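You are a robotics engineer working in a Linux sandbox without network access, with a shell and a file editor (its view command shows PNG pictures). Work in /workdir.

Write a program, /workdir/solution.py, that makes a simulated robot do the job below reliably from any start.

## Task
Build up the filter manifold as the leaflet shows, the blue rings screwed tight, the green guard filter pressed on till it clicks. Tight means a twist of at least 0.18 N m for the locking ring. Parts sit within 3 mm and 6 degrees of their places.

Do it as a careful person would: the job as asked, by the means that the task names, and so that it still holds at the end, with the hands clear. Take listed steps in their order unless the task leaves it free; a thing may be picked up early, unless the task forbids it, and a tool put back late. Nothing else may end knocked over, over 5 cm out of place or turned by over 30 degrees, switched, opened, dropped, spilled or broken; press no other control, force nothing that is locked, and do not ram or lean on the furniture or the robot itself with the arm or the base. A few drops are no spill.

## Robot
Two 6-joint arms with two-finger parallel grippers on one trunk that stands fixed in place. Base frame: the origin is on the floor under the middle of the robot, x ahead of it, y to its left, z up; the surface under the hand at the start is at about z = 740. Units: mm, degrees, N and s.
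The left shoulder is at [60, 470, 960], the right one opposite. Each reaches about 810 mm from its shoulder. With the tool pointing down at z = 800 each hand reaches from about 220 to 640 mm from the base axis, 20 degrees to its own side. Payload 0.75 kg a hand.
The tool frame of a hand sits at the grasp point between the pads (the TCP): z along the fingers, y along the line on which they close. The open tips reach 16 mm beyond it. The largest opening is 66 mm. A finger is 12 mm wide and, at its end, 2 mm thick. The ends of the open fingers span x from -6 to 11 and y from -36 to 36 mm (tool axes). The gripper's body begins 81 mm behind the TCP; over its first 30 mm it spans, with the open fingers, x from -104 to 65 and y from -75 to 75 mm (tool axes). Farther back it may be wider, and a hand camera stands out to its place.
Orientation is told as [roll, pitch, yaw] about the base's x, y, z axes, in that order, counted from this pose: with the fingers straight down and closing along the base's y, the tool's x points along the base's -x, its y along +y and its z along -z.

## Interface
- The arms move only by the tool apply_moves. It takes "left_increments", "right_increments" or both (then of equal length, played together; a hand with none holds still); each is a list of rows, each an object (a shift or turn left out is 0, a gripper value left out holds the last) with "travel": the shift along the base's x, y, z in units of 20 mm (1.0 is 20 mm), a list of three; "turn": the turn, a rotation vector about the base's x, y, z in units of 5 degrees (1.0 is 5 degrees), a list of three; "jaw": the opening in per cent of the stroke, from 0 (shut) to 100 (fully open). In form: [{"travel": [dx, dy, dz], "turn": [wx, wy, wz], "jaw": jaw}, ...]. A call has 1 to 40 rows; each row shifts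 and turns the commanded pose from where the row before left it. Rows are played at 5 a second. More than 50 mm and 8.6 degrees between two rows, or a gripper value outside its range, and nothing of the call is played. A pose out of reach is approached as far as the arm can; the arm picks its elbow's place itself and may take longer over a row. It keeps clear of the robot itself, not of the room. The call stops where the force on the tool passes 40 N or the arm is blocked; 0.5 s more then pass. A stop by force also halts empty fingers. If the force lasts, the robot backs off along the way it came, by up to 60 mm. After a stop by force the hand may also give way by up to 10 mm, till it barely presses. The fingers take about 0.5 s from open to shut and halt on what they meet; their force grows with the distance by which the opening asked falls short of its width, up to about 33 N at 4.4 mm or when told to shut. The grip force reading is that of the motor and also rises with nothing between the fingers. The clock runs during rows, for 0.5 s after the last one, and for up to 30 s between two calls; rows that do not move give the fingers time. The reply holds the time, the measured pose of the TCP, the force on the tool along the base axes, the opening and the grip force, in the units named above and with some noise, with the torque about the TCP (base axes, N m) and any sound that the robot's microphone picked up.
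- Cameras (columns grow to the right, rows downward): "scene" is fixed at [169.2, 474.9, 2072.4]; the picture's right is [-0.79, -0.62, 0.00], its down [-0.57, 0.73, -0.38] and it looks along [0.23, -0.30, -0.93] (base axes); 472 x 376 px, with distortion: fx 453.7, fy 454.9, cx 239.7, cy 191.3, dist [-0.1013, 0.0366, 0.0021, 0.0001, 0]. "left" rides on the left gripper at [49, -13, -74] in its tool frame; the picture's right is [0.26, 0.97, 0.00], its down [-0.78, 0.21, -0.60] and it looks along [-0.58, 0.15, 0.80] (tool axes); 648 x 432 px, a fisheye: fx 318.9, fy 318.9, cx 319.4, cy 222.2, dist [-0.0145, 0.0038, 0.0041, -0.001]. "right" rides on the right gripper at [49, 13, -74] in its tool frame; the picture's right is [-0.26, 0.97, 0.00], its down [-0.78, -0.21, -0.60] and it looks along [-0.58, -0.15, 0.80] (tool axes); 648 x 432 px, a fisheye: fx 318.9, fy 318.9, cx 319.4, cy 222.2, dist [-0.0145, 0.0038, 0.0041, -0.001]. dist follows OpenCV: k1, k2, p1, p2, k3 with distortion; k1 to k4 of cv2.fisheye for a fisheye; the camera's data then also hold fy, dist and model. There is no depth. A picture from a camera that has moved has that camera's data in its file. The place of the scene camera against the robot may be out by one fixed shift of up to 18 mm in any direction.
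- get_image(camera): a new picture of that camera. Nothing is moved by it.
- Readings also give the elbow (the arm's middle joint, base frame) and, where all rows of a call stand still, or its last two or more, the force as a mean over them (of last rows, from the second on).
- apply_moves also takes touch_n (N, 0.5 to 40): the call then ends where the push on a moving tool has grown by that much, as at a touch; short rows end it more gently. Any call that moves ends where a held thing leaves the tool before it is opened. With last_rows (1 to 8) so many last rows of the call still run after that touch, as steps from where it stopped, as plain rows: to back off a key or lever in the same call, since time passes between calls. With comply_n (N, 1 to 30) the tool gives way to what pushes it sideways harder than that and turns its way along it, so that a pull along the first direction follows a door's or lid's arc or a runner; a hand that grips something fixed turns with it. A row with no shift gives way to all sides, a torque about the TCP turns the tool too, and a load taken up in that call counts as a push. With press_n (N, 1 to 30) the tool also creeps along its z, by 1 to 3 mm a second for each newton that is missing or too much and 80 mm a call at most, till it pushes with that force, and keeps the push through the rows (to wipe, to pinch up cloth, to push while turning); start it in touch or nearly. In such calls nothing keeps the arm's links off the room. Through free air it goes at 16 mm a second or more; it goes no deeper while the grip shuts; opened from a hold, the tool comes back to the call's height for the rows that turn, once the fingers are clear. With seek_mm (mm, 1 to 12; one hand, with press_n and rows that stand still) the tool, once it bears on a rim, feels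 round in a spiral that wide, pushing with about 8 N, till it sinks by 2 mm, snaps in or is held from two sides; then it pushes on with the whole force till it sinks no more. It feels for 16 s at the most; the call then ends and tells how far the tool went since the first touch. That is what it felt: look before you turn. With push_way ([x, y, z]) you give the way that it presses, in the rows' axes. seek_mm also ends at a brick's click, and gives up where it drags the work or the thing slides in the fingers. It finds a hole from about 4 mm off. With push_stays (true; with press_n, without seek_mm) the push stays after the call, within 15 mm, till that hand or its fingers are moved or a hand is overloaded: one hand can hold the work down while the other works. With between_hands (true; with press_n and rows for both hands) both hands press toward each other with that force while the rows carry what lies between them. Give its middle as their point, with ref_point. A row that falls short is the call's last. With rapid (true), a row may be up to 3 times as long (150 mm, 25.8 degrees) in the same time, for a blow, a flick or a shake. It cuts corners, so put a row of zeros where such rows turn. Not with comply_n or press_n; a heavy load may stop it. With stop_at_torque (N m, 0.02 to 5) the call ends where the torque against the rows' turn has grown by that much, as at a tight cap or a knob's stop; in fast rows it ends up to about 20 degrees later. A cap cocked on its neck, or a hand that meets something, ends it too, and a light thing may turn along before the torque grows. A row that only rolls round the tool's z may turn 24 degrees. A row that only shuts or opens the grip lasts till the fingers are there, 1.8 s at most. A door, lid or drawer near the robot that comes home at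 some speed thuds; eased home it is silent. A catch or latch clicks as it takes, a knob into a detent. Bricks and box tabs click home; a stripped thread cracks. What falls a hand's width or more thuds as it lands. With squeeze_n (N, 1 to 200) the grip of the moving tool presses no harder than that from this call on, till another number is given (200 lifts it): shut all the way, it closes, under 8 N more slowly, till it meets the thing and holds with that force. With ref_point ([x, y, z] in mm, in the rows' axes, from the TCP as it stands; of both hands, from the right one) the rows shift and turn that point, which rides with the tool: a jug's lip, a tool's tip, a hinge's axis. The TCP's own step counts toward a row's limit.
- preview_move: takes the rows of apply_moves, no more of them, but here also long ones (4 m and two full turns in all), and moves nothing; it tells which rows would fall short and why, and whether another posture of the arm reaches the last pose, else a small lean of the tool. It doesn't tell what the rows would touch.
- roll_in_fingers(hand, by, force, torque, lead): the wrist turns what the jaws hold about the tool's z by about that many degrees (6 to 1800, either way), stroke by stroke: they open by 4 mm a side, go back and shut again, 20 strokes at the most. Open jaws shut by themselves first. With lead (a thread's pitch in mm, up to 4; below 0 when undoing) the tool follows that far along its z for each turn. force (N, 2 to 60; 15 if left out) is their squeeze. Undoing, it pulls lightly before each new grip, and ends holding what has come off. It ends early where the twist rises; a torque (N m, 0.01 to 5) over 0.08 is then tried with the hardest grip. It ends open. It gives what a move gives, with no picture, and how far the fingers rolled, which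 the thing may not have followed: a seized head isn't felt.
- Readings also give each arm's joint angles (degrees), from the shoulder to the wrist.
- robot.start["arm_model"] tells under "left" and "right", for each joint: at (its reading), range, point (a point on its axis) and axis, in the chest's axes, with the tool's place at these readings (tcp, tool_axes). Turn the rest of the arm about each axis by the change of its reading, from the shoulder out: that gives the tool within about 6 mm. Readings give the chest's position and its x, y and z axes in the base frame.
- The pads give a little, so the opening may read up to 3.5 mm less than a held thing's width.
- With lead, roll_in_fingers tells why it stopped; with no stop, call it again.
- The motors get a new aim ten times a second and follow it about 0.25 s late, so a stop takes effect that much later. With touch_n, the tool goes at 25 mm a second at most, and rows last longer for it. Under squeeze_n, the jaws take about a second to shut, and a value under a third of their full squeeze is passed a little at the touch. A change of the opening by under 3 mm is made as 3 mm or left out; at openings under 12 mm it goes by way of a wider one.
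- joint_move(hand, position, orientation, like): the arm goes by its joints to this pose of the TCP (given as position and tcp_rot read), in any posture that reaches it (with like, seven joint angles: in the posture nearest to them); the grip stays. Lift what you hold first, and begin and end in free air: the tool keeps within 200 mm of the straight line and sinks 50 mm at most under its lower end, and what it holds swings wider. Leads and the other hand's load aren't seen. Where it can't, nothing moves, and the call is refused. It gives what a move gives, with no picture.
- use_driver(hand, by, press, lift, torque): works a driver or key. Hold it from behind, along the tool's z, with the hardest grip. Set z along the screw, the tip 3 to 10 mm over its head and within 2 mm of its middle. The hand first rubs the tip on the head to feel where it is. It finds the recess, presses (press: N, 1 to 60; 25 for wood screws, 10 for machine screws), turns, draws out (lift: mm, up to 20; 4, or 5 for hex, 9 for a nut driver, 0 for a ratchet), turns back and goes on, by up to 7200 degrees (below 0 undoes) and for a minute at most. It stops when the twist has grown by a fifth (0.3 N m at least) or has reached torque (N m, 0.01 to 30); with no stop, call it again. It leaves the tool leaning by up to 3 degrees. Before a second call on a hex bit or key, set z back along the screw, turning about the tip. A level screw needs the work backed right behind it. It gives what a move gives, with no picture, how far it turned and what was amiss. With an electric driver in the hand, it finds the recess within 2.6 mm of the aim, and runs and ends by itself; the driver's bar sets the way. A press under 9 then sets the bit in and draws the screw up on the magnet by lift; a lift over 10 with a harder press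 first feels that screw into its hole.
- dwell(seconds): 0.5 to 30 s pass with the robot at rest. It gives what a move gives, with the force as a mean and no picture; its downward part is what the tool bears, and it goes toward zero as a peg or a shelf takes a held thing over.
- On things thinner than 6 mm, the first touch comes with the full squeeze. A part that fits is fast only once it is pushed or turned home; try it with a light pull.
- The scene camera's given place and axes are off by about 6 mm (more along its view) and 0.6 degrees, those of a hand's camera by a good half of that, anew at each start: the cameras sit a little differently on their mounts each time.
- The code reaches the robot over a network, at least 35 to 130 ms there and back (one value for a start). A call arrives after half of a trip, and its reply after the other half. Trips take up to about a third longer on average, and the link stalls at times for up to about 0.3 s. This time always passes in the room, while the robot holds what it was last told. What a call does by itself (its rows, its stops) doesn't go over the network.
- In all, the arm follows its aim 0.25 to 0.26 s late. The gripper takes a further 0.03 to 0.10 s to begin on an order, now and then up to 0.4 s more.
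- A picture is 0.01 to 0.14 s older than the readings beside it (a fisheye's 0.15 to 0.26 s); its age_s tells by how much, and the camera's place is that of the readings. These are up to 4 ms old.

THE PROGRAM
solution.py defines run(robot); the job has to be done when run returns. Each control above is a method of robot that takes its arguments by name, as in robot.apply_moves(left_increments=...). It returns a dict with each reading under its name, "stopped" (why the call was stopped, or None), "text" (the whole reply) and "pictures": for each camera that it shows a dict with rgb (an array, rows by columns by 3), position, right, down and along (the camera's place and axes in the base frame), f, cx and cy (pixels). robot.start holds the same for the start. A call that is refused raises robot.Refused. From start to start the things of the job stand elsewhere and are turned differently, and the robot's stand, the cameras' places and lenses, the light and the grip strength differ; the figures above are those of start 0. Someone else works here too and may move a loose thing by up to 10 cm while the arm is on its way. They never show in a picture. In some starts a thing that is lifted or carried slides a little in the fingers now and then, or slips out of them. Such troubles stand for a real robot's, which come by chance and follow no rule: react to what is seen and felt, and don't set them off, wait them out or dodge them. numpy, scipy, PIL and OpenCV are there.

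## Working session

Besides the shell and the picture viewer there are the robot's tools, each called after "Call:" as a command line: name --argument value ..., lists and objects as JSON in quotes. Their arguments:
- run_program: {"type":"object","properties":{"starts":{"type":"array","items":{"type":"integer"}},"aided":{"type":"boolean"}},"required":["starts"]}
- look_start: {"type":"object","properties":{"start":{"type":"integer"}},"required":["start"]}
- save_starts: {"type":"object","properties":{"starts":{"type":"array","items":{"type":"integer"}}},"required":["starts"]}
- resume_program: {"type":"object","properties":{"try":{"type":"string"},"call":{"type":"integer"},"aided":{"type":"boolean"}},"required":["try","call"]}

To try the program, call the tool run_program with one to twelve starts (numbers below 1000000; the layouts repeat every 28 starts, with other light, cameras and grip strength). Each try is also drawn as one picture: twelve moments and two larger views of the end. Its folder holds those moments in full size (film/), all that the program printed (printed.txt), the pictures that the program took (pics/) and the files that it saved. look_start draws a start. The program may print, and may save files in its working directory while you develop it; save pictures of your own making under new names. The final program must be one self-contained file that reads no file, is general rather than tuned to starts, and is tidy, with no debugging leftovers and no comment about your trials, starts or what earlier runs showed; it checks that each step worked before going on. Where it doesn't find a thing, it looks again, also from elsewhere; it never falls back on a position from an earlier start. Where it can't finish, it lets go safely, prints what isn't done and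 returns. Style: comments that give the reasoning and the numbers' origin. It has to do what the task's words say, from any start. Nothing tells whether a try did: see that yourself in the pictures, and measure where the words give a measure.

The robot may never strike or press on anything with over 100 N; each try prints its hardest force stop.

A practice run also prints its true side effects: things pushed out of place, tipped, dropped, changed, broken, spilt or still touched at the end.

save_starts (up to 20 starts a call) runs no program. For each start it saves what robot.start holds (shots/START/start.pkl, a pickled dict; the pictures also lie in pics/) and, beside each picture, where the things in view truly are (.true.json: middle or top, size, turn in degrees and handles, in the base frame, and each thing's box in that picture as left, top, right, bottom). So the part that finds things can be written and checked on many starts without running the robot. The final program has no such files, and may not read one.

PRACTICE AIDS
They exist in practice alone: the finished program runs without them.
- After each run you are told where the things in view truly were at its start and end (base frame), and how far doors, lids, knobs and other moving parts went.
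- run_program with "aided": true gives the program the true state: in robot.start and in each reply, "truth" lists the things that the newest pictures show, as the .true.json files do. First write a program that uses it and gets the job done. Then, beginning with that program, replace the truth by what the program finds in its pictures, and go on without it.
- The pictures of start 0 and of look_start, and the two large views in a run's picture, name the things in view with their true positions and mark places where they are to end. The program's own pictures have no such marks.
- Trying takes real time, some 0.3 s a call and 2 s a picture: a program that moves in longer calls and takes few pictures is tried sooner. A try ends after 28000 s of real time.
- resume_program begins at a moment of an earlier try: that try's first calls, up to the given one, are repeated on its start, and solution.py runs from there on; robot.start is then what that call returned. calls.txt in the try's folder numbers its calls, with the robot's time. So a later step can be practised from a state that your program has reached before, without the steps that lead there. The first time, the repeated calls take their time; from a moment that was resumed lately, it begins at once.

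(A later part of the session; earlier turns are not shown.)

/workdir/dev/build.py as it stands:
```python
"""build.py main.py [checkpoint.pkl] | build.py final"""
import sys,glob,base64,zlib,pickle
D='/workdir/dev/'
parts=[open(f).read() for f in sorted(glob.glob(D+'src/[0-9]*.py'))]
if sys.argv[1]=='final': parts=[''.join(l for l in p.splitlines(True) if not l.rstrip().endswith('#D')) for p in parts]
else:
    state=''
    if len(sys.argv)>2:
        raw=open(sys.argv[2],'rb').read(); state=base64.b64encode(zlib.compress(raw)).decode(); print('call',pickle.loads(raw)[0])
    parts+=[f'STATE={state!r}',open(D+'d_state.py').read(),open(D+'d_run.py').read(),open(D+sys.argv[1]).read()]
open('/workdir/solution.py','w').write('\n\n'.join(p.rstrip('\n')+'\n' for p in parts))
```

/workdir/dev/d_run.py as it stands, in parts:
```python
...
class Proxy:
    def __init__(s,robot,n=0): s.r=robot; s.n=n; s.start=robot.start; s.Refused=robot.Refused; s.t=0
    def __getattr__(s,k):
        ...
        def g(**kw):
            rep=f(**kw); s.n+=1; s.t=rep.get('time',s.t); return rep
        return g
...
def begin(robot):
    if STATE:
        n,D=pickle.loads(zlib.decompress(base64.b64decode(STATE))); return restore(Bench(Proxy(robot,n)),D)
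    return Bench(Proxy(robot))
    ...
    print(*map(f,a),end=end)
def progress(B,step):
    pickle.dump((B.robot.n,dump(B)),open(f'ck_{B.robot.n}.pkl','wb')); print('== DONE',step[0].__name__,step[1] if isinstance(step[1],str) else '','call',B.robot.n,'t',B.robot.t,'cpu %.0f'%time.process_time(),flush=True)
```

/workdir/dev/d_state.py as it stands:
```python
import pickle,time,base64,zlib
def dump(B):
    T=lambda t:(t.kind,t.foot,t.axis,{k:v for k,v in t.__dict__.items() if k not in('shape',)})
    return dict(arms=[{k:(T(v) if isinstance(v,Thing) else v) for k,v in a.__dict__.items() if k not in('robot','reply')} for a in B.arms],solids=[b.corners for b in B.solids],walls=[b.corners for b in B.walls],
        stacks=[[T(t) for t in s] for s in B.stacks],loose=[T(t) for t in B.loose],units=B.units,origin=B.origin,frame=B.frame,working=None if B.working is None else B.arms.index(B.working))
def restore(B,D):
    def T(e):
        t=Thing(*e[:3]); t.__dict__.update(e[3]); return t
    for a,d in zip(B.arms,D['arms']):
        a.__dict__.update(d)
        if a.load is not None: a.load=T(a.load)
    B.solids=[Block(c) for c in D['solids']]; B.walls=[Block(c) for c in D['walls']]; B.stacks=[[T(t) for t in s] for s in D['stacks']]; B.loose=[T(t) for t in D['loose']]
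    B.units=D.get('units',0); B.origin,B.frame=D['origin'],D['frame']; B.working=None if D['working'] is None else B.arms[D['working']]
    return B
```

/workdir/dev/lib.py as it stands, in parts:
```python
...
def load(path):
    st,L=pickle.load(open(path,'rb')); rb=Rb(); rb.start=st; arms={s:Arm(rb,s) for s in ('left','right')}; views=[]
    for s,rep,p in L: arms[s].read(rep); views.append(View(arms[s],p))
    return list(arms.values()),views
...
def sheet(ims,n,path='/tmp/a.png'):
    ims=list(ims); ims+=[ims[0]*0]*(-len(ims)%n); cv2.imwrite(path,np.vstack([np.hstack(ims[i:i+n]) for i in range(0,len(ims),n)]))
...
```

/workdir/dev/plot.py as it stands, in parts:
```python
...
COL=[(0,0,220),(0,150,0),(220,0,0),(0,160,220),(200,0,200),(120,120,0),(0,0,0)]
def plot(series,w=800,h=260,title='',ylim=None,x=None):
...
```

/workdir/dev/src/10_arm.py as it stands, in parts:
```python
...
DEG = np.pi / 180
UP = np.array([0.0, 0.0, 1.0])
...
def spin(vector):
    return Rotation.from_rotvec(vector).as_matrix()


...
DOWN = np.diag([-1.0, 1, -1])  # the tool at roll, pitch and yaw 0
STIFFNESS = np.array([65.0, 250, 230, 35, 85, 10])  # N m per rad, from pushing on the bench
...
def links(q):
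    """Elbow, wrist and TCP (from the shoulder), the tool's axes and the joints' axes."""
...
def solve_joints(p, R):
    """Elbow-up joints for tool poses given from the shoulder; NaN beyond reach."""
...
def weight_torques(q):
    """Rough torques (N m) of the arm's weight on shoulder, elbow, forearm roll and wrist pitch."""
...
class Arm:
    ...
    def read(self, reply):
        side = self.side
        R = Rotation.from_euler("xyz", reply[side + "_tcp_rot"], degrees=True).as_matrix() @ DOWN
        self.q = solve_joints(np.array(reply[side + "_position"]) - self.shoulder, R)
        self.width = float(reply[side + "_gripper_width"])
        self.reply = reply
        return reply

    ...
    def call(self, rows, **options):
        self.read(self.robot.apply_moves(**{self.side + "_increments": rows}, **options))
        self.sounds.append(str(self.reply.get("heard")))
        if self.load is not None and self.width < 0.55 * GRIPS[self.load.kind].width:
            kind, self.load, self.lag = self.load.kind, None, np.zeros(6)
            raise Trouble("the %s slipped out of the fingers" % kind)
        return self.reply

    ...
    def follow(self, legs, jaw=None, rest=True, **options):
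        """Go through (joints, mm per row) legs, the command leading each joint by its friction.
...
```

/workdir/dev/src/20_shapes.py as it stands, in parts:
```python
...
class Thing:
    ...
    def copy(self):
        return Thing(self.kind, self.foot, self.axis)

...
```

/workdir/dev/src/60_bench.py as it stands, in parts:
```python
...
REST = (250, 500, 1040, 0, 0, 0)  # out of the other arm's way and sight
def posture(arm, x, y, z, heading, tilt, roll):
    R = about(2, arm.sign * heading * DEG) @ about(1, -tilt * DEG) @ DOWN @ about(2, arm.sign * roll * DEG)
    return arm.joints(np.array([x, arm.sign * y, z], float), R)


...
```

```bash
cd /workdir
python3 - <<'E'
import re
s=open('dev/d_run.py').read()
s=s.replace("""s.Refused=robot.Refused; s.t=0""","""s.Refused=robot.Refused; s.t=0; s.log=[]""")
s=s.replace("""s.t=rep.get('time',s.t); return rep""","""s.t=rep.get('time',s.t); s.log.append((s.n,k,kw,{a:b for a,b in rep.items() if a not in('pictures','text')})); return rep""")
s=s.replace("""def progress(B,step):
""","""def progress(B,step):
    pickle.dump(B.robot.log,open('calls.pkl','wb'))
""")
open('dev/d_run.py','w').write(s)
E
cat > dev/t_id.py <<'E'
def run(robot):
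    B=begin(robot); rng=np.random.default_rng(int(robot.start['left_position'][0]*10))
    L,Rr=B.arms; Rr.follow([(posture(Rr,*REST),45)])
    try:
      for arm,poses in ((L,[(390,0,900,-50,7,0),(390,195,890,-30,0,60),(540,45,900,-40,25,0)]),(Rr,[(440,60,900,-40,10,-40)])):
        for pose in poses:
            q=posture(arm,*pose)
            if not np.isfinite(q).all(): print('skip',pose); continue
            arm.follow([(q,40)]); B.robot.log.append((0,'mark',{},{}))
            sumv=np.zeros(3)
            for k in range(70):
                v=rng.normal(size=3)*rng.choice([0.7,1.5,3]) 
                if k%7 and k>0 and rng.random()<.6: v=last*rng.uniform(.3,1)+rng.normal(size=3)*.4
                v=np.round(v-0.08*sumv,1); last=v; sumv+=v
                row={'travel':(v/20).tolist()}
                if k>=45: row['turn']=(rng.normal(size=3)*rng.choice([0.01,0.1,0.3])/5).tolist()
                arm.call([row]+[{}]*int(rng.random()<.3)*2)
            arm.lag=arm.lag*0
        arm.follow([(posture(arm,*REST),45)])
    finally:
        pickle.dump(B.robot.log,open('calls.pkl','wb'))
    print(B.robot.log[-3]); print(' '*1500)
E
python3 dev/build.py t_id.py
```

```text
(no output)
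```

Call:
run_program --starts '[33,36]'

```text
start 33: the program ran to its end; ended at 288 s after 287 calls; force stops 0; side effects: none; picture: runs/035_start33/film.png
truly, at the start (base frame, mm): rubber bung middle [670.0, 346.0, 754.0], turned 16.0 degrees; filter head middle [454.0, 46.0, 773.0], turned -10.0 degrees; frit disc middle [264.0, 165.0, 757.0], turned -90.0 degrees; filter funnel middle [307.0, 79.0, 771.0], turned -46.0 degrees; funnel lid middle [275.0, -112.0, 752.0], turned 7.0 degrees; rubber bung middle [445.0, 140.0, 754.0], turned -158.0 degrees; filter head middle [343.0, 253.0, 773.0], turned 93.0 degrees; frit disc middle [263.0, 81.0, 755.0], turned -88.0 degrees; filter funnel middle [335.0, -192.0, 771.0], turned -109.0 degrees; funnel lid middle [328.0, -282.0, 752.0], turned 148.0 degrees; rubber bung middle [334.0, 547.0, 754.0], turned 177.0 degrees; filter head middle [565.0, 194.0, 773.0], turned 43.0 degrees; frit disc middle [264.0, 25.0, 757.0], turned -90.0 degrees; filter funnel middle [513.0, -65.0, 771.0], turned 117.0 degrees; funnel lid middle [526.0, -177.0, 752.0], turned 100.0 degrees; locking ring middle [313.0, 405.0, 748.0], turned 46.0 degrees
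truly, at the end (base frame, mm): rubber bung middle [670.0, 346.0, 754.0], turned 16.0 degrees; filter head middle [454.0, 46.0, 773.0], turned -10.0 degrees; frit disc middle [264.0, 165.0, 757.0], turned -90.0 degrees; filter funnel middle [307.0, 79.0, 771.0], turned -46.0 degrees; funnel lid middle [275.0, -112.0, 752.0], turned 7.0 degrees; rubber bung middle [445.0, 140.0, 754.0], turned -158.0 degrees; filter head middle [343.0, 253.0, 773.0], turned 93.0 degrees; frit disc middle [263.0, 81.0, 755.0], turned -88.0 degrees; filter funnel middle [335.0, -192.0, 771.0], turned -109.0 degrees; funnel lid middle [328.0, -282.0, 752.0], turned 148.0 degrees; rubber bung middle [334.0, 547.0, 754.0], turned 177.0 degrees; filter head middle [565.0, 194.0, 773.0], turned 43.0 degrees; frit disc middle [264.0, 25.0, 757.0], turned -90.0 degrees; filter funnel middle [513.0, -65.0, 771.0], turned 117.0 degrees; funnel lid middle [526.0, -177.0, 752.0], turned 100.0 degrees; locking ring middle [313.0, 405.0, 748.0], turned 46.0 degrees
(285, 'apply_moves', {'right_increments': [{'travel': [-0.005, 0.01, 0.05], 'turn': [-0.0020627453962309503, -0.00020583997205579903, 0.002935435828502093]}]}, {'stopped': None, 'time': 282.6, 'left_position': [249.1, 496.4, 1051.0], 'left_tcp_rot': [-0.4, -1.0, 0.4], 'left_contact_force': [0.7, -0.4, 0.3], 'left_ft_torque': [0.01, -0.01, 0.0], 'left_gripper_width': 65.9, 'left_gripper_force': 0.0, 'left_joint angles': [-8.5, -32.7, 0.0, 121.5, 0.5, 90.3, -8.2], 'left_elbow': [-51.0, 453.1, 1244.9], 'right_position': [444.5, -60.1, 889.1], 'right_tcp_rot': [4.5, -7.9, -0.2], 'right_contact_force': [3.8, 3.7, -0.7], 'right_ft_torque': [0.04, 0.03, 0.01], 'right_gripper_width': 65.9, 'right_gripper_force': 0.1, 'right_joint angles': [47.8,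 40.2, 0.0, 62.2, -3.1, 69.0, 48.6], 'right_elbow': [220.0, -293.0, 1150.9], "right joints allow a turn about the tool's z of": [120.0, -220.0], 'chest position': [0.1, 0.1, 960.1], 'chest axes': [[1.0, 0.0, 0.0], [0.0, 1.0, 0.0], [0.0, 0.0, 1.0]]})

start 36: the program ran to its end; ended at 276 s after 287 calls; force stops 0; side effects: none; picture: runs/035_start36/film.png
truly, at the start (base frame, mm): rubber bung middle [443.0, 118.0, 754.0], turned 135.0 degrees; filter head middle [650.0, 291.0, 773.0], turned 32.0 degrees; frit disc middle [264.0, 165.0, 757.0], turned -90.0 degrees; filter funnel middle [452.0, -289.0, 771.0], turned -91.0 degrees; funnel lid middle [330.0, -142.0, 752.0], turned 168.0 degrees; rubber bung middle [641.0, 342.0, 754.0], turned 31.0 degrees; filter head middle [413.0, 334.0, 773.0], turned -127.0 degrees; frit disc middle [264.0, 95.0, 757.0], turned -90.0 degrees; filter funnel middle [359.0, -258.0, 771.0], turned 20.0 degrees; funnel lid middle [261.0, -61.0, 752.0], turned 35.0 degrees; rubber bung middle [469.0, 16.0, 754.0], turned -139.0 degrees; filter head middle [541.0, 4.0, 773.0], turned 162.0 degrees; frit disc middle [265.0, 25.0, 757.0], turned -90.0 degrees; filter funnel middle [489.0, -173.0, 771.0], turned -157.0 degrees; funnel lid middle [275.0, -327.0, 752.0], turned 113.0 degrees; locking ring middle [285.0, 375.0, 748.0], turned 56.0 degrees
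truly, at the end (base frame, mm): rubber bung middle [443.0, 118.0, 754.0], turned 135.0 degrees; filter head middle [650.0, 291.0, 773.0], turned 32.0 degrees; frit disc middle [264.0, 165.0, 757.0], turned -90.0 degrees; filter funnel middle [452.0, -289.0, 771.0], turned -91.0 degrees; funnel lid middle [330.0, -142.0, 752.0], turned 168.0 degrees; rubber bung middle [641.0, 342.0, 754.0], turned 31.0 degrees; filter head middle [413.0, 334.0, 773.0], turned -127.0 degrees; frit disc middle [264.0, 95.0, 757.0], turned -90.0 degrees; filter funnel middle [359.0, -258.0, 771.0], turned 20.0 degrees; funnel lid middle [261.0, -61.0, 752.0], turned 35.0 degrees; rubber bung middle [469.0, 16.0, 754.0], turned -139.0 degrees; filter head middle [541.0, 4.0, 773.0], turned 162.0 degrees; frit disc middle [265.0, 25.0, 757.0], turned -90.0 degrees; filter funnel middle [489.0, -173.0, 771.0], turned -157.0 degrees; funnel lid middle [275.0, -327.0, 752.0], turned 113.0 degrees; locking ring middle [285.0, 375.0, 748.0], turned 56.0 degrees
(285, 'apply_moves', {'right_increments': [{'travel': [0.02, 0.075, 0.12], 'turn': [0.03737985204958225, -0.0007973993204505638, -0.011552439785357948]}]}, {'stopped': None, 'time': 270.9, 'left_position': [249.5, 495.6, 1048.7], 'left_tcp_rot': [0.1, -0.3, -0.1], 'left_contact_force': [0.2, 0.4, -0.9], 'left_ft_torque': [-0.02, 0.02, 0.0], 'left_gripper_width': 66.1, 'left_gripper_force': 0.1, 'left_joint angles': [-7.6, -32.3, 0.0, 121.8, 0.0, 90.2, -7.7], 'left_elbow': [-49.1, 454.9, 1245.0], 'right_position': [438.7, -60.0, 903.1], 'right_tcp_rot': [5.7, -6.4, -0.2], 'right_contact_force': [-9.7, -10.9, -0.7], 'right_ft_torque': [0.11, -0.18, 0.04], 'right_gripper_width': 66.1, 'right_gripper_force': 0.0, 'right_joint angles': [47.6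, 38.7, 0.0, 62.1, -0.9, 70.7, 47.7], 'right_elbow': [218.1, -297.2, 1156.9], "right joints allow a turn about the tool's z of": [120.0, -220.0], 'chest position': [-0.1, 0.2, 960.2], 'chest axes': [[1.0, 0.0, 0.0], [0.0, 1.0, 0.0], [0.0, 0.0, 1.0]]})
```

```bash
cd /workdir; cat dev/plot.py; cat > dev/ident.py <<'E'
import sys; sys.path.insert(0,'/workdir/dev')
from lib import *
def qof(rep,side):
    R=Rotation.from_euler('xyz',rep[side+'_tcp_rot'],degrees=True).as_matrix()@DOWN
    return solve_joints(np.array(rep[side+'_position'])-[60,470*(1 if side=='left' else -1),960],R)
def torques(q,rep,side):
    e,w,t,R,ax=links(q); pts=np.array([0*e,0*e,e,w,w,w])
    return (np.cross(ax,t-pts)@np.array(rep[side+'_contact_force']))/1000+ax@np.array(rep[side+'_ft_torque'])
def series(run):
    log=pickle.load(open(f'/workdir/runs/{run}/calls.pkl','rb')); out=[]
    for i,e in enumerate(log):
        if e[1]=='mark':
            seq=log[i+1:i+71]; side='left' if 'left_increments' in seq[0][2] else 'right'
            rep0=log[i-1][3]; q0=qof(rep0,side); _,_,p,R,_=links(q0)
            Q=[q0];C=[q0];T=[torques(q0,rep0,side)];N=[0];t=[rep0['time']]
            for _,_,kw,rep in seq:
                rows=kw[side+'_increments']; r=rows[0]; p=p+np.array(r['travel'])*20
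                if 'turn' in r: R=spin(np.array(r['turn'])*5*DEG)@R
                C.append(solve_joints(p,R)); Q.append(qof(rep,side)); T.append(torques(Q[-1],rep,side)); N.append(len(rows)); t.append(rep['time'])
            out.append((side,np.array(Q),np.array(C),np.array(T),np.array(N),np.array(t)))
    return out
E
cat > /tmp/i1.py <<'E'
exec(open('/workdir/dev/ident.py').read())
for run in ('035_start33','035_start36'):
  for side,Q,C,T,N,t in series(run):
    lag=C-Q; print(run,side,Q[0]/DEG)
    for j in range(6):
        n=46; A=np.c_[lag[1:n,j],np.ones(n-1)]; k,*_=np.linalg.lstsq(A,T[1:n,j],rcond=None); res=T[1:,j]-np.c_[lag[1:,j],np.ones(70)]@k
        print('  j',j,'k %.1f off %.2f'%tuple(k),'res %.3f / %.3f  sd T %.2f  range lag %.2f..%.2f T %.2f..%.2f'%(res[:45].std(),res[45:].std(),T[:,j].std(),lag[:,j].min()/DEG,lag[:,j].max()/DEG,T[:,j].min(),T[:,j].max()))
E
OMP_NUM_THREADS=1 python3 /tmp/i1.py
```

```text
import cv2,numpy as np
COL=[(0,0,220),(0,150,0),(220,0,0),(0,160,220),(200,0,200),(120,120,0),(0,0,0)]
def plot(series,w=800,h=260,title='',ylim=None,x=None):
    im=np.full((h,w,3),255,np.uint8); S=[np.asarray(s,float) for s in series]
    lo,hi=ylim or (min(np.nanmin(s) for s in S),max(np.nanmax(s) for s in S)); hi+=1e-9
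    step=10**np.floor(np.log10((hi-lo)/2)); step*= 2 if (hi-lo)/step>12 else 1
    Y=lambda v:(h-10-(v-lo)/(hi-lo)*(h-20))
    for g in np.arange(np.ceil(lo/step),hi/step)*step: cv2.line(im,(0,int(Y(g))),(w,int(Y(g))),(225,225,225)); cv2.putText(im,'%g'%round(g,6),(0,int(Y(g))),0,.35,(0,0,0))
    for s,c in zip(S,COL*3):
        X=30+np.arange(len(s))*(w-40)/max(1,len(s)-1); P=np.c_[X,Y(s)].astype(np.int32); cv2.polylines(im,[P],False,c,1,cv2.LINE_AA)
        for q in P: cv2.circle(im,tuple(q),2,c,-1)
    cv2.putText(im,title,(60,14),0,.5,(0,0,0)); return im
035_start33 left [-54.98  44.22  53.79   0.04  75.96  -5.16]
  j 0 k -24.0 off -0.09 res 0.272 / 0.263  sd T 0.28  range lag -0.37..0.23 T -0.64..0.74
  j 1 k 102.5 off 0.87 res 1.288 / 1.063  sd T 1.53  range lag -1.36..0.92 T -1.87..2.60
  j 2 k -319.6 off 0.27 res 2.754 / 2.608  sd T 3.56  range lag -0.91..1.14 T -5.19..4.81
  j 3 k 4.4 off -0.02 res 0.112 / 0.126  sd T 0.12  range lag -0.21..0.35 T -0.30..0.32
  j 4 k 32.1 off -0.53 res 2.701 / 2.574  sd T 2.68  range lag -0.66..0.69 T -4.11..3.51
  j 5 k -2.8 off -0.01 res 0.024 / 0.030  sd T 0.03  range lag -0.66..0.15 T -0.08..0.10
035_start33 left [-38.72  19.53  93.88  -2.55  66.65  51.92]
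  j 0 k -32.2 off 0.06 res 0.195 / 0.195  sd T 0.23  range lag -0.25..0.38 T -0.58..0.49
  j 1 k 9.3 off 0.11 res 0.751 / 0.667  sd T 0.73  range lag -0.59..1.12 T -1.67..1.85
  j 2 k -331.5 off -0.76 res 0.757 / 0.820  sd T 2.35  range lag -0.83..0.62 T -3.91..3.75
  j 3 k -19.3 off -0.04 res 0.101 / 0.110  sd T 0.10  range lag -0.67..0.14 T -0.35..0.22
  j 4 k 238.7 off -0.76 res 1.123 / 0.903  sd T 1.37  range lag -0.28..0.40 T -2.44..2.02
  j 5 k -4.6 off -0.01 res 0.022 / 0.035  sd T 0.03  range lag -0.15..0.60 T -0.07..0.04
035_start33 left [-41.89  47.29  50.98   2.24  58.    -3.01]
  j 0 k -34.9 off 0.05 res 0.469 / 0.338  sd T 0.44  range lag -0.08..0.38 T -1.24..0.92
  j 1 k 60.3 off 0.91 res 1.396 / 1.624  sd T 1.57  range lag -1.23..0.91 T -2.13..3.24
  j 2 k -273.0 off -2.55 res 2.753 / 1.444  sd T 3.34  range lag -1.44..0.48 T -5.03..4.69
  j 3 k -26.7 off -0.09 res 0.137 / 0.111  sd T 0.13  range lag -0.46..0.08 T -0.48..0.34
  j 4 k -9.9 off -1.20 res 2.724 / 2.278  sd T 2.60  range lag -0.25..1.20 T -4.47..3.70
  j 5 k 9.5 off -0.04 res 0.027 / 0.060  sd T 0.04  range lag -0.21..0.70 T -0.08..0.08
035_start33 right [47.84 39.04 64.42 -2.05 67.94 48.25]
  j 0 k -3.3 off -0.04 res 0.270 / 0.221  sd T 0.25  range lag -0.24..0.16 T -0.66..0.48
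  j 1 k 5.1 off 0.04 res 1.087 / 0.974  sd T 1.05  range lag -0.51..1.53 T -1.59..2.57
  j 2 k -326.4 off -5.72 res 1.166 / 1.337  sd T 2.60  range lag -1.60..0.00 T -4.10..3.91
  j 3 k -1.6 off 0.00 res 0.089 / 0.089  sd T 0.09  range lag -0.43..0.24 T -0.20..0.19
  j 4 k 421.7 off -3.57 res 0.989 / 1.757  sd T 1.79  range lag -0.07..0.80 T -3.07..2.64
  j 5 k -0.2 off 0.00 res 0.023 / 0.034  sd T 0.03  range lag -0.62..0.04 T -0.06..0.07
035_start36 left [-54.84  44.88  52.82  -0.01  76.18  -4.62]
  j 0 k -46.2 off -0.04 res 0.264 / 0.239  sd T 0.27  range lag -0.28..0.32 T -0.56..0.69
  j 1 k 44.4 off 0.06 res 1.203 / 1.149  sd T 1.23  range lag -1.10..1.04 T -1.95..2.36
  j 2 k -249.7 off -0.56 res 1.741 / 2.180  sd T 2.54  range lag -1.21..0.55 T -4.43..3.89
  j 3 k -5.2 off 0.03 res 0.092 / 0.085  sd T 0.09  range lag -0.34..0.39 T -0.21..0.25
  j 4 k 290.5 off -0.27 res 1.449 / 2.151  sd T 1.93  range lag -0.26..0.62 T -3.82..2.96
  j 5 k -4.4 off 0.00 res 0.024 / 0.026  sd T 0.03  range lag -0.29..0.48 T -0.07..0.07
035_start36 left [-39.92  20.    96.06  -0.9   64.44  50.47]
  j 0 k -47.0 off 0.01 res 0.262 / 0.261  sd T 0.27  range lag -0.44..0.24 T -0.59..0.78
  j 1 k 25.5 off 0.18 res 0.638 / 0.920  sd T 0.75  range lag -1.42..0.58 T -1.12..1.89
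  j 2 k -252.4 off 2.20 res 0.916 / 1.385  sd T 1.84  range lag -0.38..1.24 T -3.07..3.04
  j 3 k -51.3 off -0.15 res 0.123 / 0.139  sd T 0.15  range lag -0.33..0.16 T -0.37..0.34
  j 4 k 104.6 off 0.17 res 0.981 / 1.209  sd T 1.05  range lag -1.01..0.38 T -1.96..1.85
  j 5 k -5.5 off -0.01 res 0.018 / 0.039  sd T 0.04  range lag -0.72..0.37 T -0.07..0.12
035_start36 left [-42.28  48.53  49.83   2.19  58.02  -3.34]
  j 0 k -58.7 off -0.15 res 0.286 / 0.287  sd T 0.32  range lag -0.41..0.21 T -0.61..1.06
  j 1 k -1.4 off 0.64 res 1.127 / 1.273  sd T 1.18  range lag -0.86..1.38 T -2.06..3.17
  j 2 k -231.0 off -2.61 res 1.704 / 2.266  sd T 2.39  range lag -1.58..0.66 T -4.28..3.61
  j 3 k -10.9 off 0.04 res 0.083 / 0.106  sd T 0.10  range lag -0.48..0.35 T -0.23..0.28
  j 4 k 123.6 off -1.11 res 1.891 / 1.757  sd T 1.88  range lag -0.73..0.77 T -3.44..2.93
  j 5 k 2.7 off 0.01 res 0.033 / 0.042  sd T 0.04  range lag -0.51..0.61 T -0.07..0.09
035_start36 right [48.08 38.73 64.61 -2.29 67.87 48.35]
  j 0 k -26.5 off 0.01 res 0.290 / 0.244  sd T 0.28  range lag -0.26..0.30 T -0.60..0.60
  j 1 k 11.1 off 0.47 res 1.064 / 1.207  sd T 1.13  range lag -1.32..1.11 T -1.82..2.54
  j 2 k -366.0 off -0.78 res 1.530 / 2.223  sd T 2.74  range lag -1.12..0.81 T -4.48..4.14
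  j 3 k 18.3 off 0.00 res 0.103 / 0.106  sd T 0.10  range lag -0.34..0.26 T -0.29..0.24
  j 4 k 296.0 off -2.51 res 1.606 / 1.948  sd T 1.90  range lag -0.34..0.97 T -3.50..2.82
  j 5 k -0.6 off -0.00 res 0.021 / 0.024  sd T 0.02  range lag -0.70..0.00 T -0.06..0.04
```

```bash
cd /workdir; cat > /tmp/i2.py <<'E'
exec(open('/workdir/dev/ident.py').read())
from plot import plot
def wrench(run):
    log=pickle.load(open(f'/workdir/runs/{run}/calls.pkl','rb')); out=[]
    for i,e in enumerate(log):
        if e[1]=='mark':
            seq=[log[i-1]]+log[i+1:i+71]; side='left' if 'left_increments' in seq[1][2] else 'right'
            out.append(np.array([r[3][side+'_contact_force']+r[3][side+'_ft_torque'] for r in seq]))
    return out
ims=[]
for run in ('035_start36',):
  for (side,Q,C,T,N,t),W in list(zip(series(run),wrench(run)))[:2]:
    lag=(C-Q)/DEG
    # force as from the three main joints acting at the tcp, wrist held
    tw=[]
    for q,w in zip(Q,W):
        e,wr,tc,R,ax=links(q); pts=np.array([0*e,0*e,e]); tw.append(np.r_[np.cross(ax[:3],wr-pts)@w[:3]/1000, ax[3:]@w[3:]])
    tw=np.array(tw)
    for j in (0,1,2,4):
        ims.append(plot([(C[:,j]-C[0,j])/DEG,(Q[:,j]-Q[0,j])/DEG,lag[:,j],-tw[:,j]/(STIFFNESS[j]*DEG)],w=900,h=230,title=f'j{j} cmd(red) q(green) lag(blue) torque(orange)'))
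sheet([ims[i//2+4*(i%2)] for i in range(8)],2)
E
OMP_NUM_THREADS=1 python3 /tmp/i2.py
```

```text
(no output)
```

View /tmp/a.png

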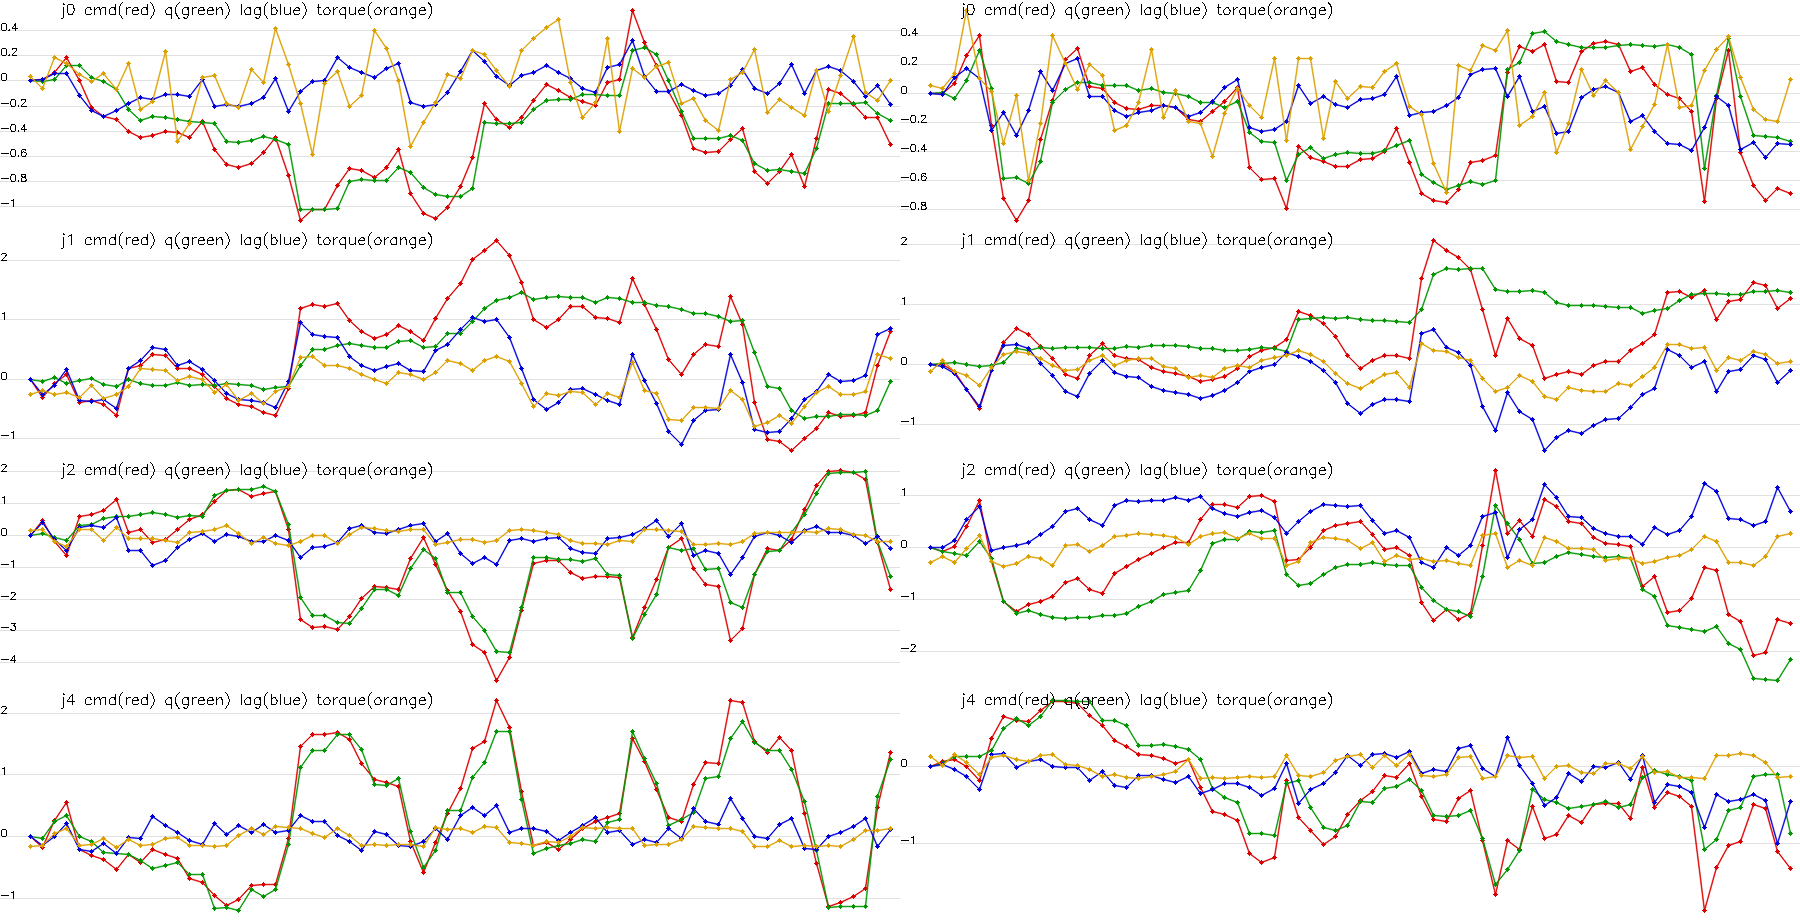

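```bash
cd /workdir; cat > /tmp/i3.py <<'E'
exec(open('/tmp/i2.py').read().split('ims=[]')[0])
np.set_printoptions(precision=2,suppress=True,linewidth=200)
for run in ('035_start36','035_start33'):
  for (side,Q,C,T,N,t),W in list(zip(series(run),wrench(run)))[:3]:
    lag=(C-Q)/DEG; n=46
    q=Q[0]; e,wr,tc,R,ax=links(q); rad=np.array([np.cos(q[0]),np.sin(q[0]),0]); sd=np.cross(UP,rad)
    Y=np.c_[W[:,:3]@rad,W[:,2],W[:,3:]@sd,W[:,:3]@sd]
    A=np.c_[lag[:,[1,2,4,0]],np.ones(71)]
    k,*_=np.linalg.lstsq(A[1:n],Y[1:n],rcond=None); print(run,Q[0]/DEG,'res',(Y-A@k)[1:n].std(0),'sd',Y.std(0)); print(k.T)
    pts=np.array([0*e,0*e,e,wr,wr,wr]); J=np.c_[np.cross(ax,tc-pts)/1000,ax]
    M=-np.linalg.inv(J)@np.diag(STIFFNESS*DEG); M=np.array([rad@M[:3],M[2],sd@M[3:],sd@M[:3]])[:,[1,2,4,0]]; print('theory\n',M)
E
OMP_NUM_THREADS=1 python3 /tmp/i3.py
```

```text
035_start36 [-54.84  44.88  52.82  -0.01  76.18  -4.62] res [5.59 1.29 0.14 0.4 ] sd [10.31  1.66  0.18  0.48]
[[-11.2   13.44  10.22   5.61   3.33]
 [  1.77   3.36   0.05   0.25  -0.02]
 [ -0.01   0.02  -0.49  -0.02   0.07]
 [  0.76   0.07  -0.64  -2.14  -0.15]]
theory
 [[-21.32  36.39  -6.2   -0.  ]
 [  2.88   8.58  -4.15  -0.  ]
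 [ -4.17   7.41  -2.8   -0.  ]
 [  0.    -0.    -0.    -2.06]]
035_start36 [-39.92  20.    96.06  -0.9   64.44  50.47] res [2.22 0.77 0.11 0.61] sd [5.57 1.77 0.17 0.67]
[[-9.45  5.14 -5.85 -5.   -5.05]
 [ 3.41  3.16 -1.6   0.31 -1.14]
 [ 0.01 -0.04 -0.78  0.02 -0.02]
 [ 0.63  0.09  0.16 -1.69  0.09]]
theory
 [[-12.87  18.82  -2.58   0.  ]
 [  6.29   5.69  -4.24   0.  ]
 [ -2.58   3.75  -1.99   0.  ]
 [  0.    -0.    -0.05  -2.65]]
035_start36 [-42.28  48.53  49.83   2.19  58.02  -3.34] res [5.44 0.85 0.13 0.45] sd [10.8   1.72  0.19  0.52]
[[-8.56 15.98 15.06  3.76 10.35]
 [ 2.88  3.92  1.27 -0.93  0.16]
 [ 0.03  0.06 -0.46 -0.12  0.19]
 [-0.12  0.39  0.6  -1.68 -0.12]]
theory
 [[-22.66  39.42  -6.86   0.  ]
 [  3.33   7.73  -3.99   0.  ]
 [ -3.88   7.83  -3.06   0.  ]
 [ -0.     0.     0.1   -2.02]]
035_start33 [-54.98  44.22  53.79   0.04  75.96  -5.16] res [5.61 1.25 0.13 0.49] sd [14.24  1.66  0.2   0.53]
[[-15.68  20.2   23.44   5.89  -4.99]
 [  0.7    4.36   2.32   0.55  -1.17]
 [ -0.15   0.23  -0.    -0.03  -0.06]
 [  0.12   0.47   0.54  -0.92  -0.16]]
theory
 [[-20.91  35.57  -6.04   0.  ]
 [  2.95   8.5   -4.14   0.  ]
 [ -4.09   7.24  -2.77  -0.  ]
 [  0.    -0.     0.    -2.07]]
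035_start33 [-38.72  19.53  93.88  -2.55  66.65  51.92] res [1.79 0.81 0.09 0.45] sd [7.37 1.66 0.18 0.52]
[[-5.86 14.07  3.84 -0.17  3.56]
 [ 4.13  5.84  2.07  0.08 -1.4 ]
 [ 0.14  0.34 -0.48 -0.    0.04]
 [ 0.14 -0.25  0.37 -1.81 -0.  ]]
theory
 [[-13.2   19.06  -2.55  -0.  ]
 [  5.71   6.33  -4.28   0.  ]
 [ -2.63   3.8   -1.99  -0.  ]
 [ -0.     0.    -0.14  -2.63]]
035_start33 [-41.89  47.29  50.98   2.24  58.    -3.01] res [5.   0.85 0.12 0.72] sd [14.75  1.88  0.19  0.68]
[[-17.55  17.16  12.92   7.46  -3.04]
 [  2.13   4.2    0.94   5.62  -0.44]
 [ -0.09   0.16  -0.22   0.24   0.09]
 [  0.3   -0.11   0.34   0.87  -0.17]]
theory
 [[-22.11  38.23  -6.61  -0.  ]
 [  3.21   7.97  -4.03   0.  ]
 [ -3.78   7.63  -3.01  -0.  ]
 [ -0.     0.     0.1   -2.03]]
```

```bash
cd /workdir; cat >> dev/plot.py <<'E'
def scatter(series,w=450,h=300,title='',lines=False):
    im=np.full((h,w,3),255,np.uint8); A=np.vstack([np.c_[s] for s in series]); lo,hi=A.min(0),A.max(0)+1e-9
    P=lambda v:np.c_[30+(v[:,0]-lo[0])/(hi[0]-lo[0])*(w-40),h-15-(v[:,1]-lo[1])/(hi[1]-lo[1])*(h-35)].astype(np.int32)
    for a in (0,1):
        step=10**np.floor(np.log10((hi[a]-lo[a])/2)); step*=2 if (hi[a]-lo[a])/step>10 else 1
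        for g in np.arange(np.ceil(lo[a]/step),hi[a]/step)*step:
            v=np.array([lo,hi]); v[:,a]=g; p=P(v); cv2.line(im,tuple(p[0]),tuple(p[1]),(225,225,225) if abs(g)>1e-9 else (150,150,150)); cv2.putText(im,'%g'%round(g,6),(p[0][0]-8,h-3) if a==0 else (0,p[0][1]),0,.35,(0,0,0))
    for s,c in zip(series,COL*5):
        p=P(np.c_[s])
        if lines: cv2.polylines(im,[p],False,c,1,cv2.LINE_AA)
        for q in p: cv2.circle(im,tuple(q),2,c,-1)
    cv2.putText(im,title,(60,14),0,.5,(0,0,0)); return im
E
python3 - <<'E'
s=open('/workdir/dev/ident.py').read()
s=s.replace("""e,w,t,R,ax=links(q); pts=np.array([0*e,0*e,e,w,w,w])
    return (np.cross(ax,t-pts)@""","""e,w,t,R,ax=links(q); pts=np.array([0*e,0*e,e,w,w,w])
    return -(np.cross(ax,w-pts)@""").replace("/1000+ax@np.array","/1000-ax@np.array")
open('/workdir/dev/ident.py','w').write(s)
E
cat > /tmp/i4.py <<'E'
exec(open('/workdir/dev/ident.py').read())
from plot import *
S=series('035_start36')+series('035_start33'); ims=[]
for j in (1,2,4):
    ims.append(scatter([(np.diff((C-Q)[:46,j])/DEG,np.diff(T[:46,j])) for _,Q,C,T,N,t in S],title=f'j{j} dT vs dlag'))
    ims.append(scatter([(T[1:,j],np.diff(Q[:,j])/DEG) for _,Q,C,T,N,t in S],title=f'j{j} dq vs T after'))
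    ims.append(scatter([((C-Q)[1:46,j]/DEG-np.mean((C-Q)[1:46,j]/DEG),T[1:46,j]) for _,Q,C,T,N,t in S],title=f'j{j} T vs lag'))
    K={1:265,2:227,4:37}[j]
    ims.append(scatter([(T[:45,j]/K/DEG+np.diff(C[:46,j])/DEG,np.diff(Q[:46,j])/DEG) for _,Q,C,T,N,t in S],title=f'j{j} dq vs T/K+dcmd'))
sheet(ims,4)
E
OMP_NUM_THREADS=1 python3 /tmp/i4.py
```

```text
(no output)
```

View /tmp/a.png

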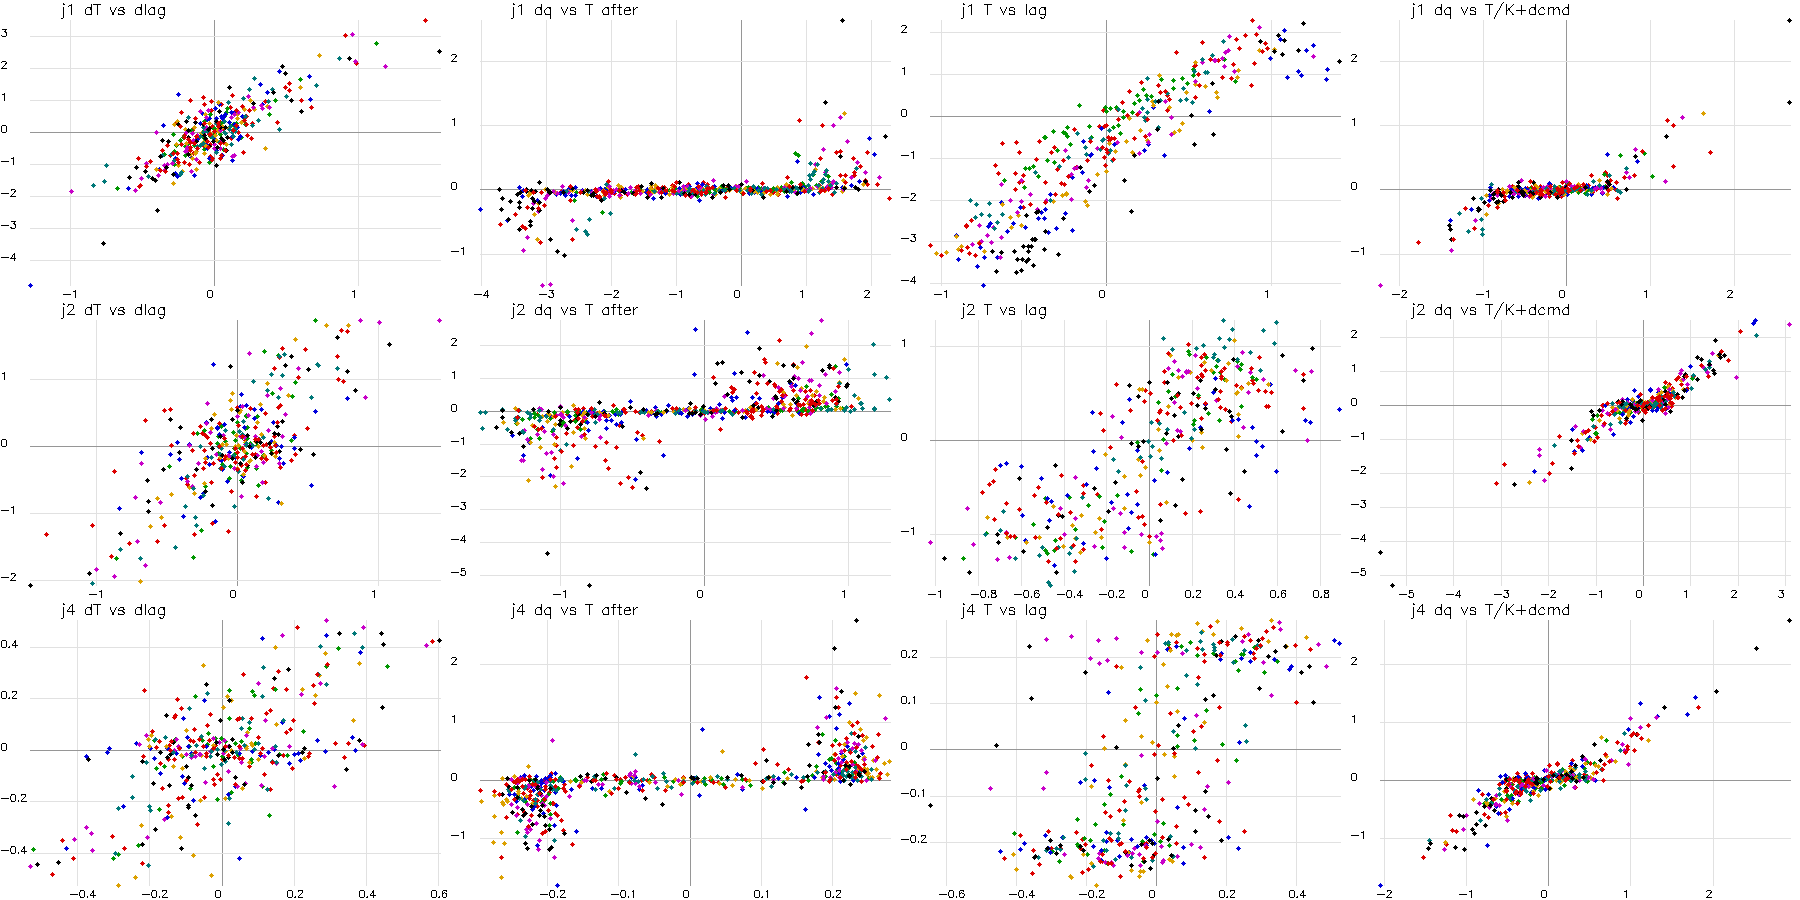

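```bash
cd /workdir; cat > /tmp/i5.py <<'E'
exec(open('/workdir/dev/ident.py').read())
from plot import *
S=series('035_start36')+series('035_start33'); ims=[]
def soft(x,s): return s*np.logaddexp(0,x/s)
def sim(par,j,Q,C,T,W):
    K,fp,fm,s,g,off,wp,wm,creep=par; x=np.clip((T[0,j]-off)/K,-fm,fp); out=[]
    fp=fp+wp*(W-8); fm=fm+wm*(W-8)
    for i in range(len(Q)-1):
        y=x+(C[i+1,j]-C[i,j])/DEG; d=soft(y-fp,abs(s))-soft(-y-fm,abs(s))+creep*y; out.append(d)
        dq=(Q[i+1,j]-Q[i,j])/DEG; x=np.clip(y-dq,-fm,fp); x=x+g*((T[i+1,j]-off)/K-x)
    return np.array(out)
RES={}
for j,p0 in ((0,[1,.1,.1,.05,.3,0,0,0,0]),(1,[2.7,.8,.8,.1,.3,-.5,0,0,0]),(2,[2,.4,.4,.1,.3,0,0,0,0]),(3,[.5,.2,.2,.05,.3,0,0,0,0]),(4,[1,.2,.2,.05,.3,0,0,0,0]),(5,[.2,.1,.1,.05,.3,0,0,0,0])):
  for useT in (0,1):
    def f(p,a=0,b=45):
        p=p.copy(); p[4]*=useT
        if j!=1: p[6:8]=0
        if not useT: p[0]=p0[0]; p[5]=p0[5]
        return np.concatenate([(sim(p,j,Q,C,T,abs(weight_torques(Q[0])[0]))-np.diff(Q[:,j])/DEG)[a:b] for _,Q,C,T,N,t in S])
    r=least_squares(lambda p:np.r_[f(p),0.01*(p-p0)],p0,loss='soft_l1',f_scale=.15); print(j,useT,r.x,'rms %.3f turn %.3f'%(f(r.x).std(),f(r.x,45,70).std()))
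  RES[j]=f(r.x,0,70).reshape(len(S),70)
print([round(abs(weight_torques(s[1][0])[0]),1) for s in S])
for k,(_,Q,C,T,N,t) in enumerate(S):
    q=Q[0]; e,w,tc,R,ax=links(q); pts=np.array([0*e,0*e,e,w,w,w]); J=np.cross(ax,tc+R[:,2]*30-pts)*DEG
    E=np.array([RES[j][k] for j in range(6)]).T@J; rad=np.array([np.cos(q[0]),np.sin(q[0]),0]); E=E@np.array([rad,np.cross(UP,rad),UP]).T
    print(E[:45].std(0),E[45:].std(0))
print(np.corrcoef([RES[j][:,:45].ravel() for j in range(6)]))
E
OMP_NUM_THREADS=1 python3 /tmp/i5.py
```

```text
0 0 [ 1.    0.17  0.19 -0.    0.3   0.    0.    0.    0.11] rms 0.057 turn 0.062
0 1 [ 4.09  0.21  0.25  0.02  0.01 -0.06  0.    0.    0.18] rms 0.051 turn 0.064
1 0 [ 2.7   0.84  0.83  0.09  0.3  -0.5   0.18  0.01  0.05] rms 0.081 turn 0.114
1 1 [ 2.35  0.75  0.88  0.    0.08 -0.47  0.14  0.08  0.04] rms 0.076 turn 0.097
2 0 [2.   0.5  0.56 0.13 0.3  0.   0.   0.   0.05] rms 0.194 turn 0.267
2 1 [ 1.78  0.27  0.83  0.13  0.2   0.18 -0.    0.    0.06] rms 0.180 turn 0.248
3 0 [ 0.5   0.12  0.11  0.04  0.3   0.    0.    0.   -0.  ] rms 0.049 turn 0.110
3 1 [ 0.44 -0.08  0.28  0.03  0.06  0.06  0.    0.    0.04] rms 0.046 turn 0.113
4 0 [1.   0.19 0.22 0.1  0.3  0.   0.   0.   0.03] rms 0.137 turn 0.216
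4 1 [ 0.94  1.01 -0.53  0.1   0.37 -0.64 -0.    0.    0.05] rms 0.118 turn 0.216
5 0 [ 0.2  -0.05  0.49  0.07  0.3   0.    0.    0.    0.02] rms 0.071 turn 0.146
5 1 [ 0.71  0.2   0.25  0.05  0.01 -0.06  0.    0.    0.06] rms 0.072 turn 0.147
[np.float64(9.8), np.float64(7.2), np.float64(10.3), np.float64(9.3), np.float64(9.8), np.float64(7.2), np.float64(10.2), np.float64(9.4)]
[0.54 0.41 0.9 ] [0.74 0.56 1.47]
[0.63 0.34 0.57] [0.63 0.51 0.83]
[0.63 0.42 1.3 ] [1.01 0.65 2.  ]
[0.57 0.43 0.86] [0.84 0.57 1.09]
[0.61 0.56 0.68] [0.79 0.59 1.11]
[0.52 0.36 0.46] [0.51 0.59 0.62]
[0.63 0.59 1.1 ] [0.49 0.4  0.94]
[0.49 0.41 0.56] [0.43 0.46 0.7 ]
[[ 1.    0.13 -0.18 -0.38  0.14  0.59]
 [ 0.13  1.   -0.54 -0.05  0.38  0.05]
 [-0.18 -0.54  1.   -0.03 -0.71 -0.03]
 [-0.38 -0.05 -0.03  1.    0.07 -0.55]
 [ 0.14  0.38 -0.71  0.07  1.    0.05]
 [ 0.59  0.05 -0.03 -0.55  0.05  1.  ]]
```

```bash
cd /workdir; cat > /tmp/i6.py <<'E'
exec(open('/workdir/dev/ident.py').read())
import itertools
S=series('035_start36')+series('035_start33')
def soft(x,s): return s*np.logaddexp(0,x/s)
PAR={0:(.19,.02,.11),1:(.85,.09,.05),2:(.53,.13,.05),4:(.2,.1,.03),5:(.2,.05,.02)}
def resid(Q,C,n=45):
    out=[]
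    for j,(f,s,cr) in PAR.items():
        x=0;o=[]
        for i in range(n):
            y=x+(C[i+1,j]-C[i,j])/DEG; d=soft(y-f,s)-soft(-y-f,s)+cr*y; dq=(Q[i+1,j]-Q[i,j])/DEG; o.append(d-dq); x=np.clip(y-dq,-f,f)
        out.append(np.std(o[2:]))
    return np.array(out)
np.set_printoptions(precision=3)
for _,Q,C,T,N,t in S:
    _,_,p,R,_=links(C[:46]); base=resid(Q,C); w=1/np.array([.055,.09,.19,.13,.07])
    for grid in (1.0,):
        res=[]
        for ph in itertools.product(np.arange(0,1,.2)*grid+.05,repeat=3):
            res.append((np.linalg.norm(resid(Q,solve_joints(np.round((p+ph)/grid)*grid-ph,R))*w),ph))
        res.sort(); print('base %.2f'%np.linalg.norm(base*w),'grid best %.2f median %.2f'%(res[0][0],res[len(res)//2][0]),end=' tol ')
    for tol in (.3,.5,.8,1,1.5,2):
        P=[p[0]]
        for x in p[1:]: P.append(x if np.linalg.norm(x-P[-1])>tol else P[-1])
        print('%.2f'%np.linalg.norm(resid(Q,solve_joints(np.array(P),R))*w),end=' ')
    print(' N3',end=' ')
    print()
E
OMP_NUM_THREADS=1 python3 /tmp/i6.py
```

```text
base 2.03 grid best 1.91 median 2.31 tol 2.03 2.03 1.90 1.97 2.09 2.27  N3 
base 1.94 grid best 1.95 median 2.13 tol 1.94 1.95 1.92 1.94 1.94 2.00  N3 
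base 2.47 grid best 2.40 median 2.77 tol 2.47 2.47 2.50 2.49 2.62 2.75  N3 
base 1.99 grid best 2.02 median 2.24 tol 1.99 1.99 2.00 2.09 2.27 2.36  N3 
base 3.00 grid best 2.84 median 3.21 tol 3.00 3.00 2.99 2.96 3.00 2.98  N3 
base 1.68 grid best 1.60 median 1.80 tol 1.68 1.68 1.69 1.69 1.86 1.92  N3 
base 2.92 grid best 3.00 median 3.43 tol 2.92 2.92 2.90 2.90 2.90 2.86  N3 
base 1.97 grid best 1.81 median 2.21 tol 1.97 1.97 1.91 1.90 1.98 2.17  N3 
```

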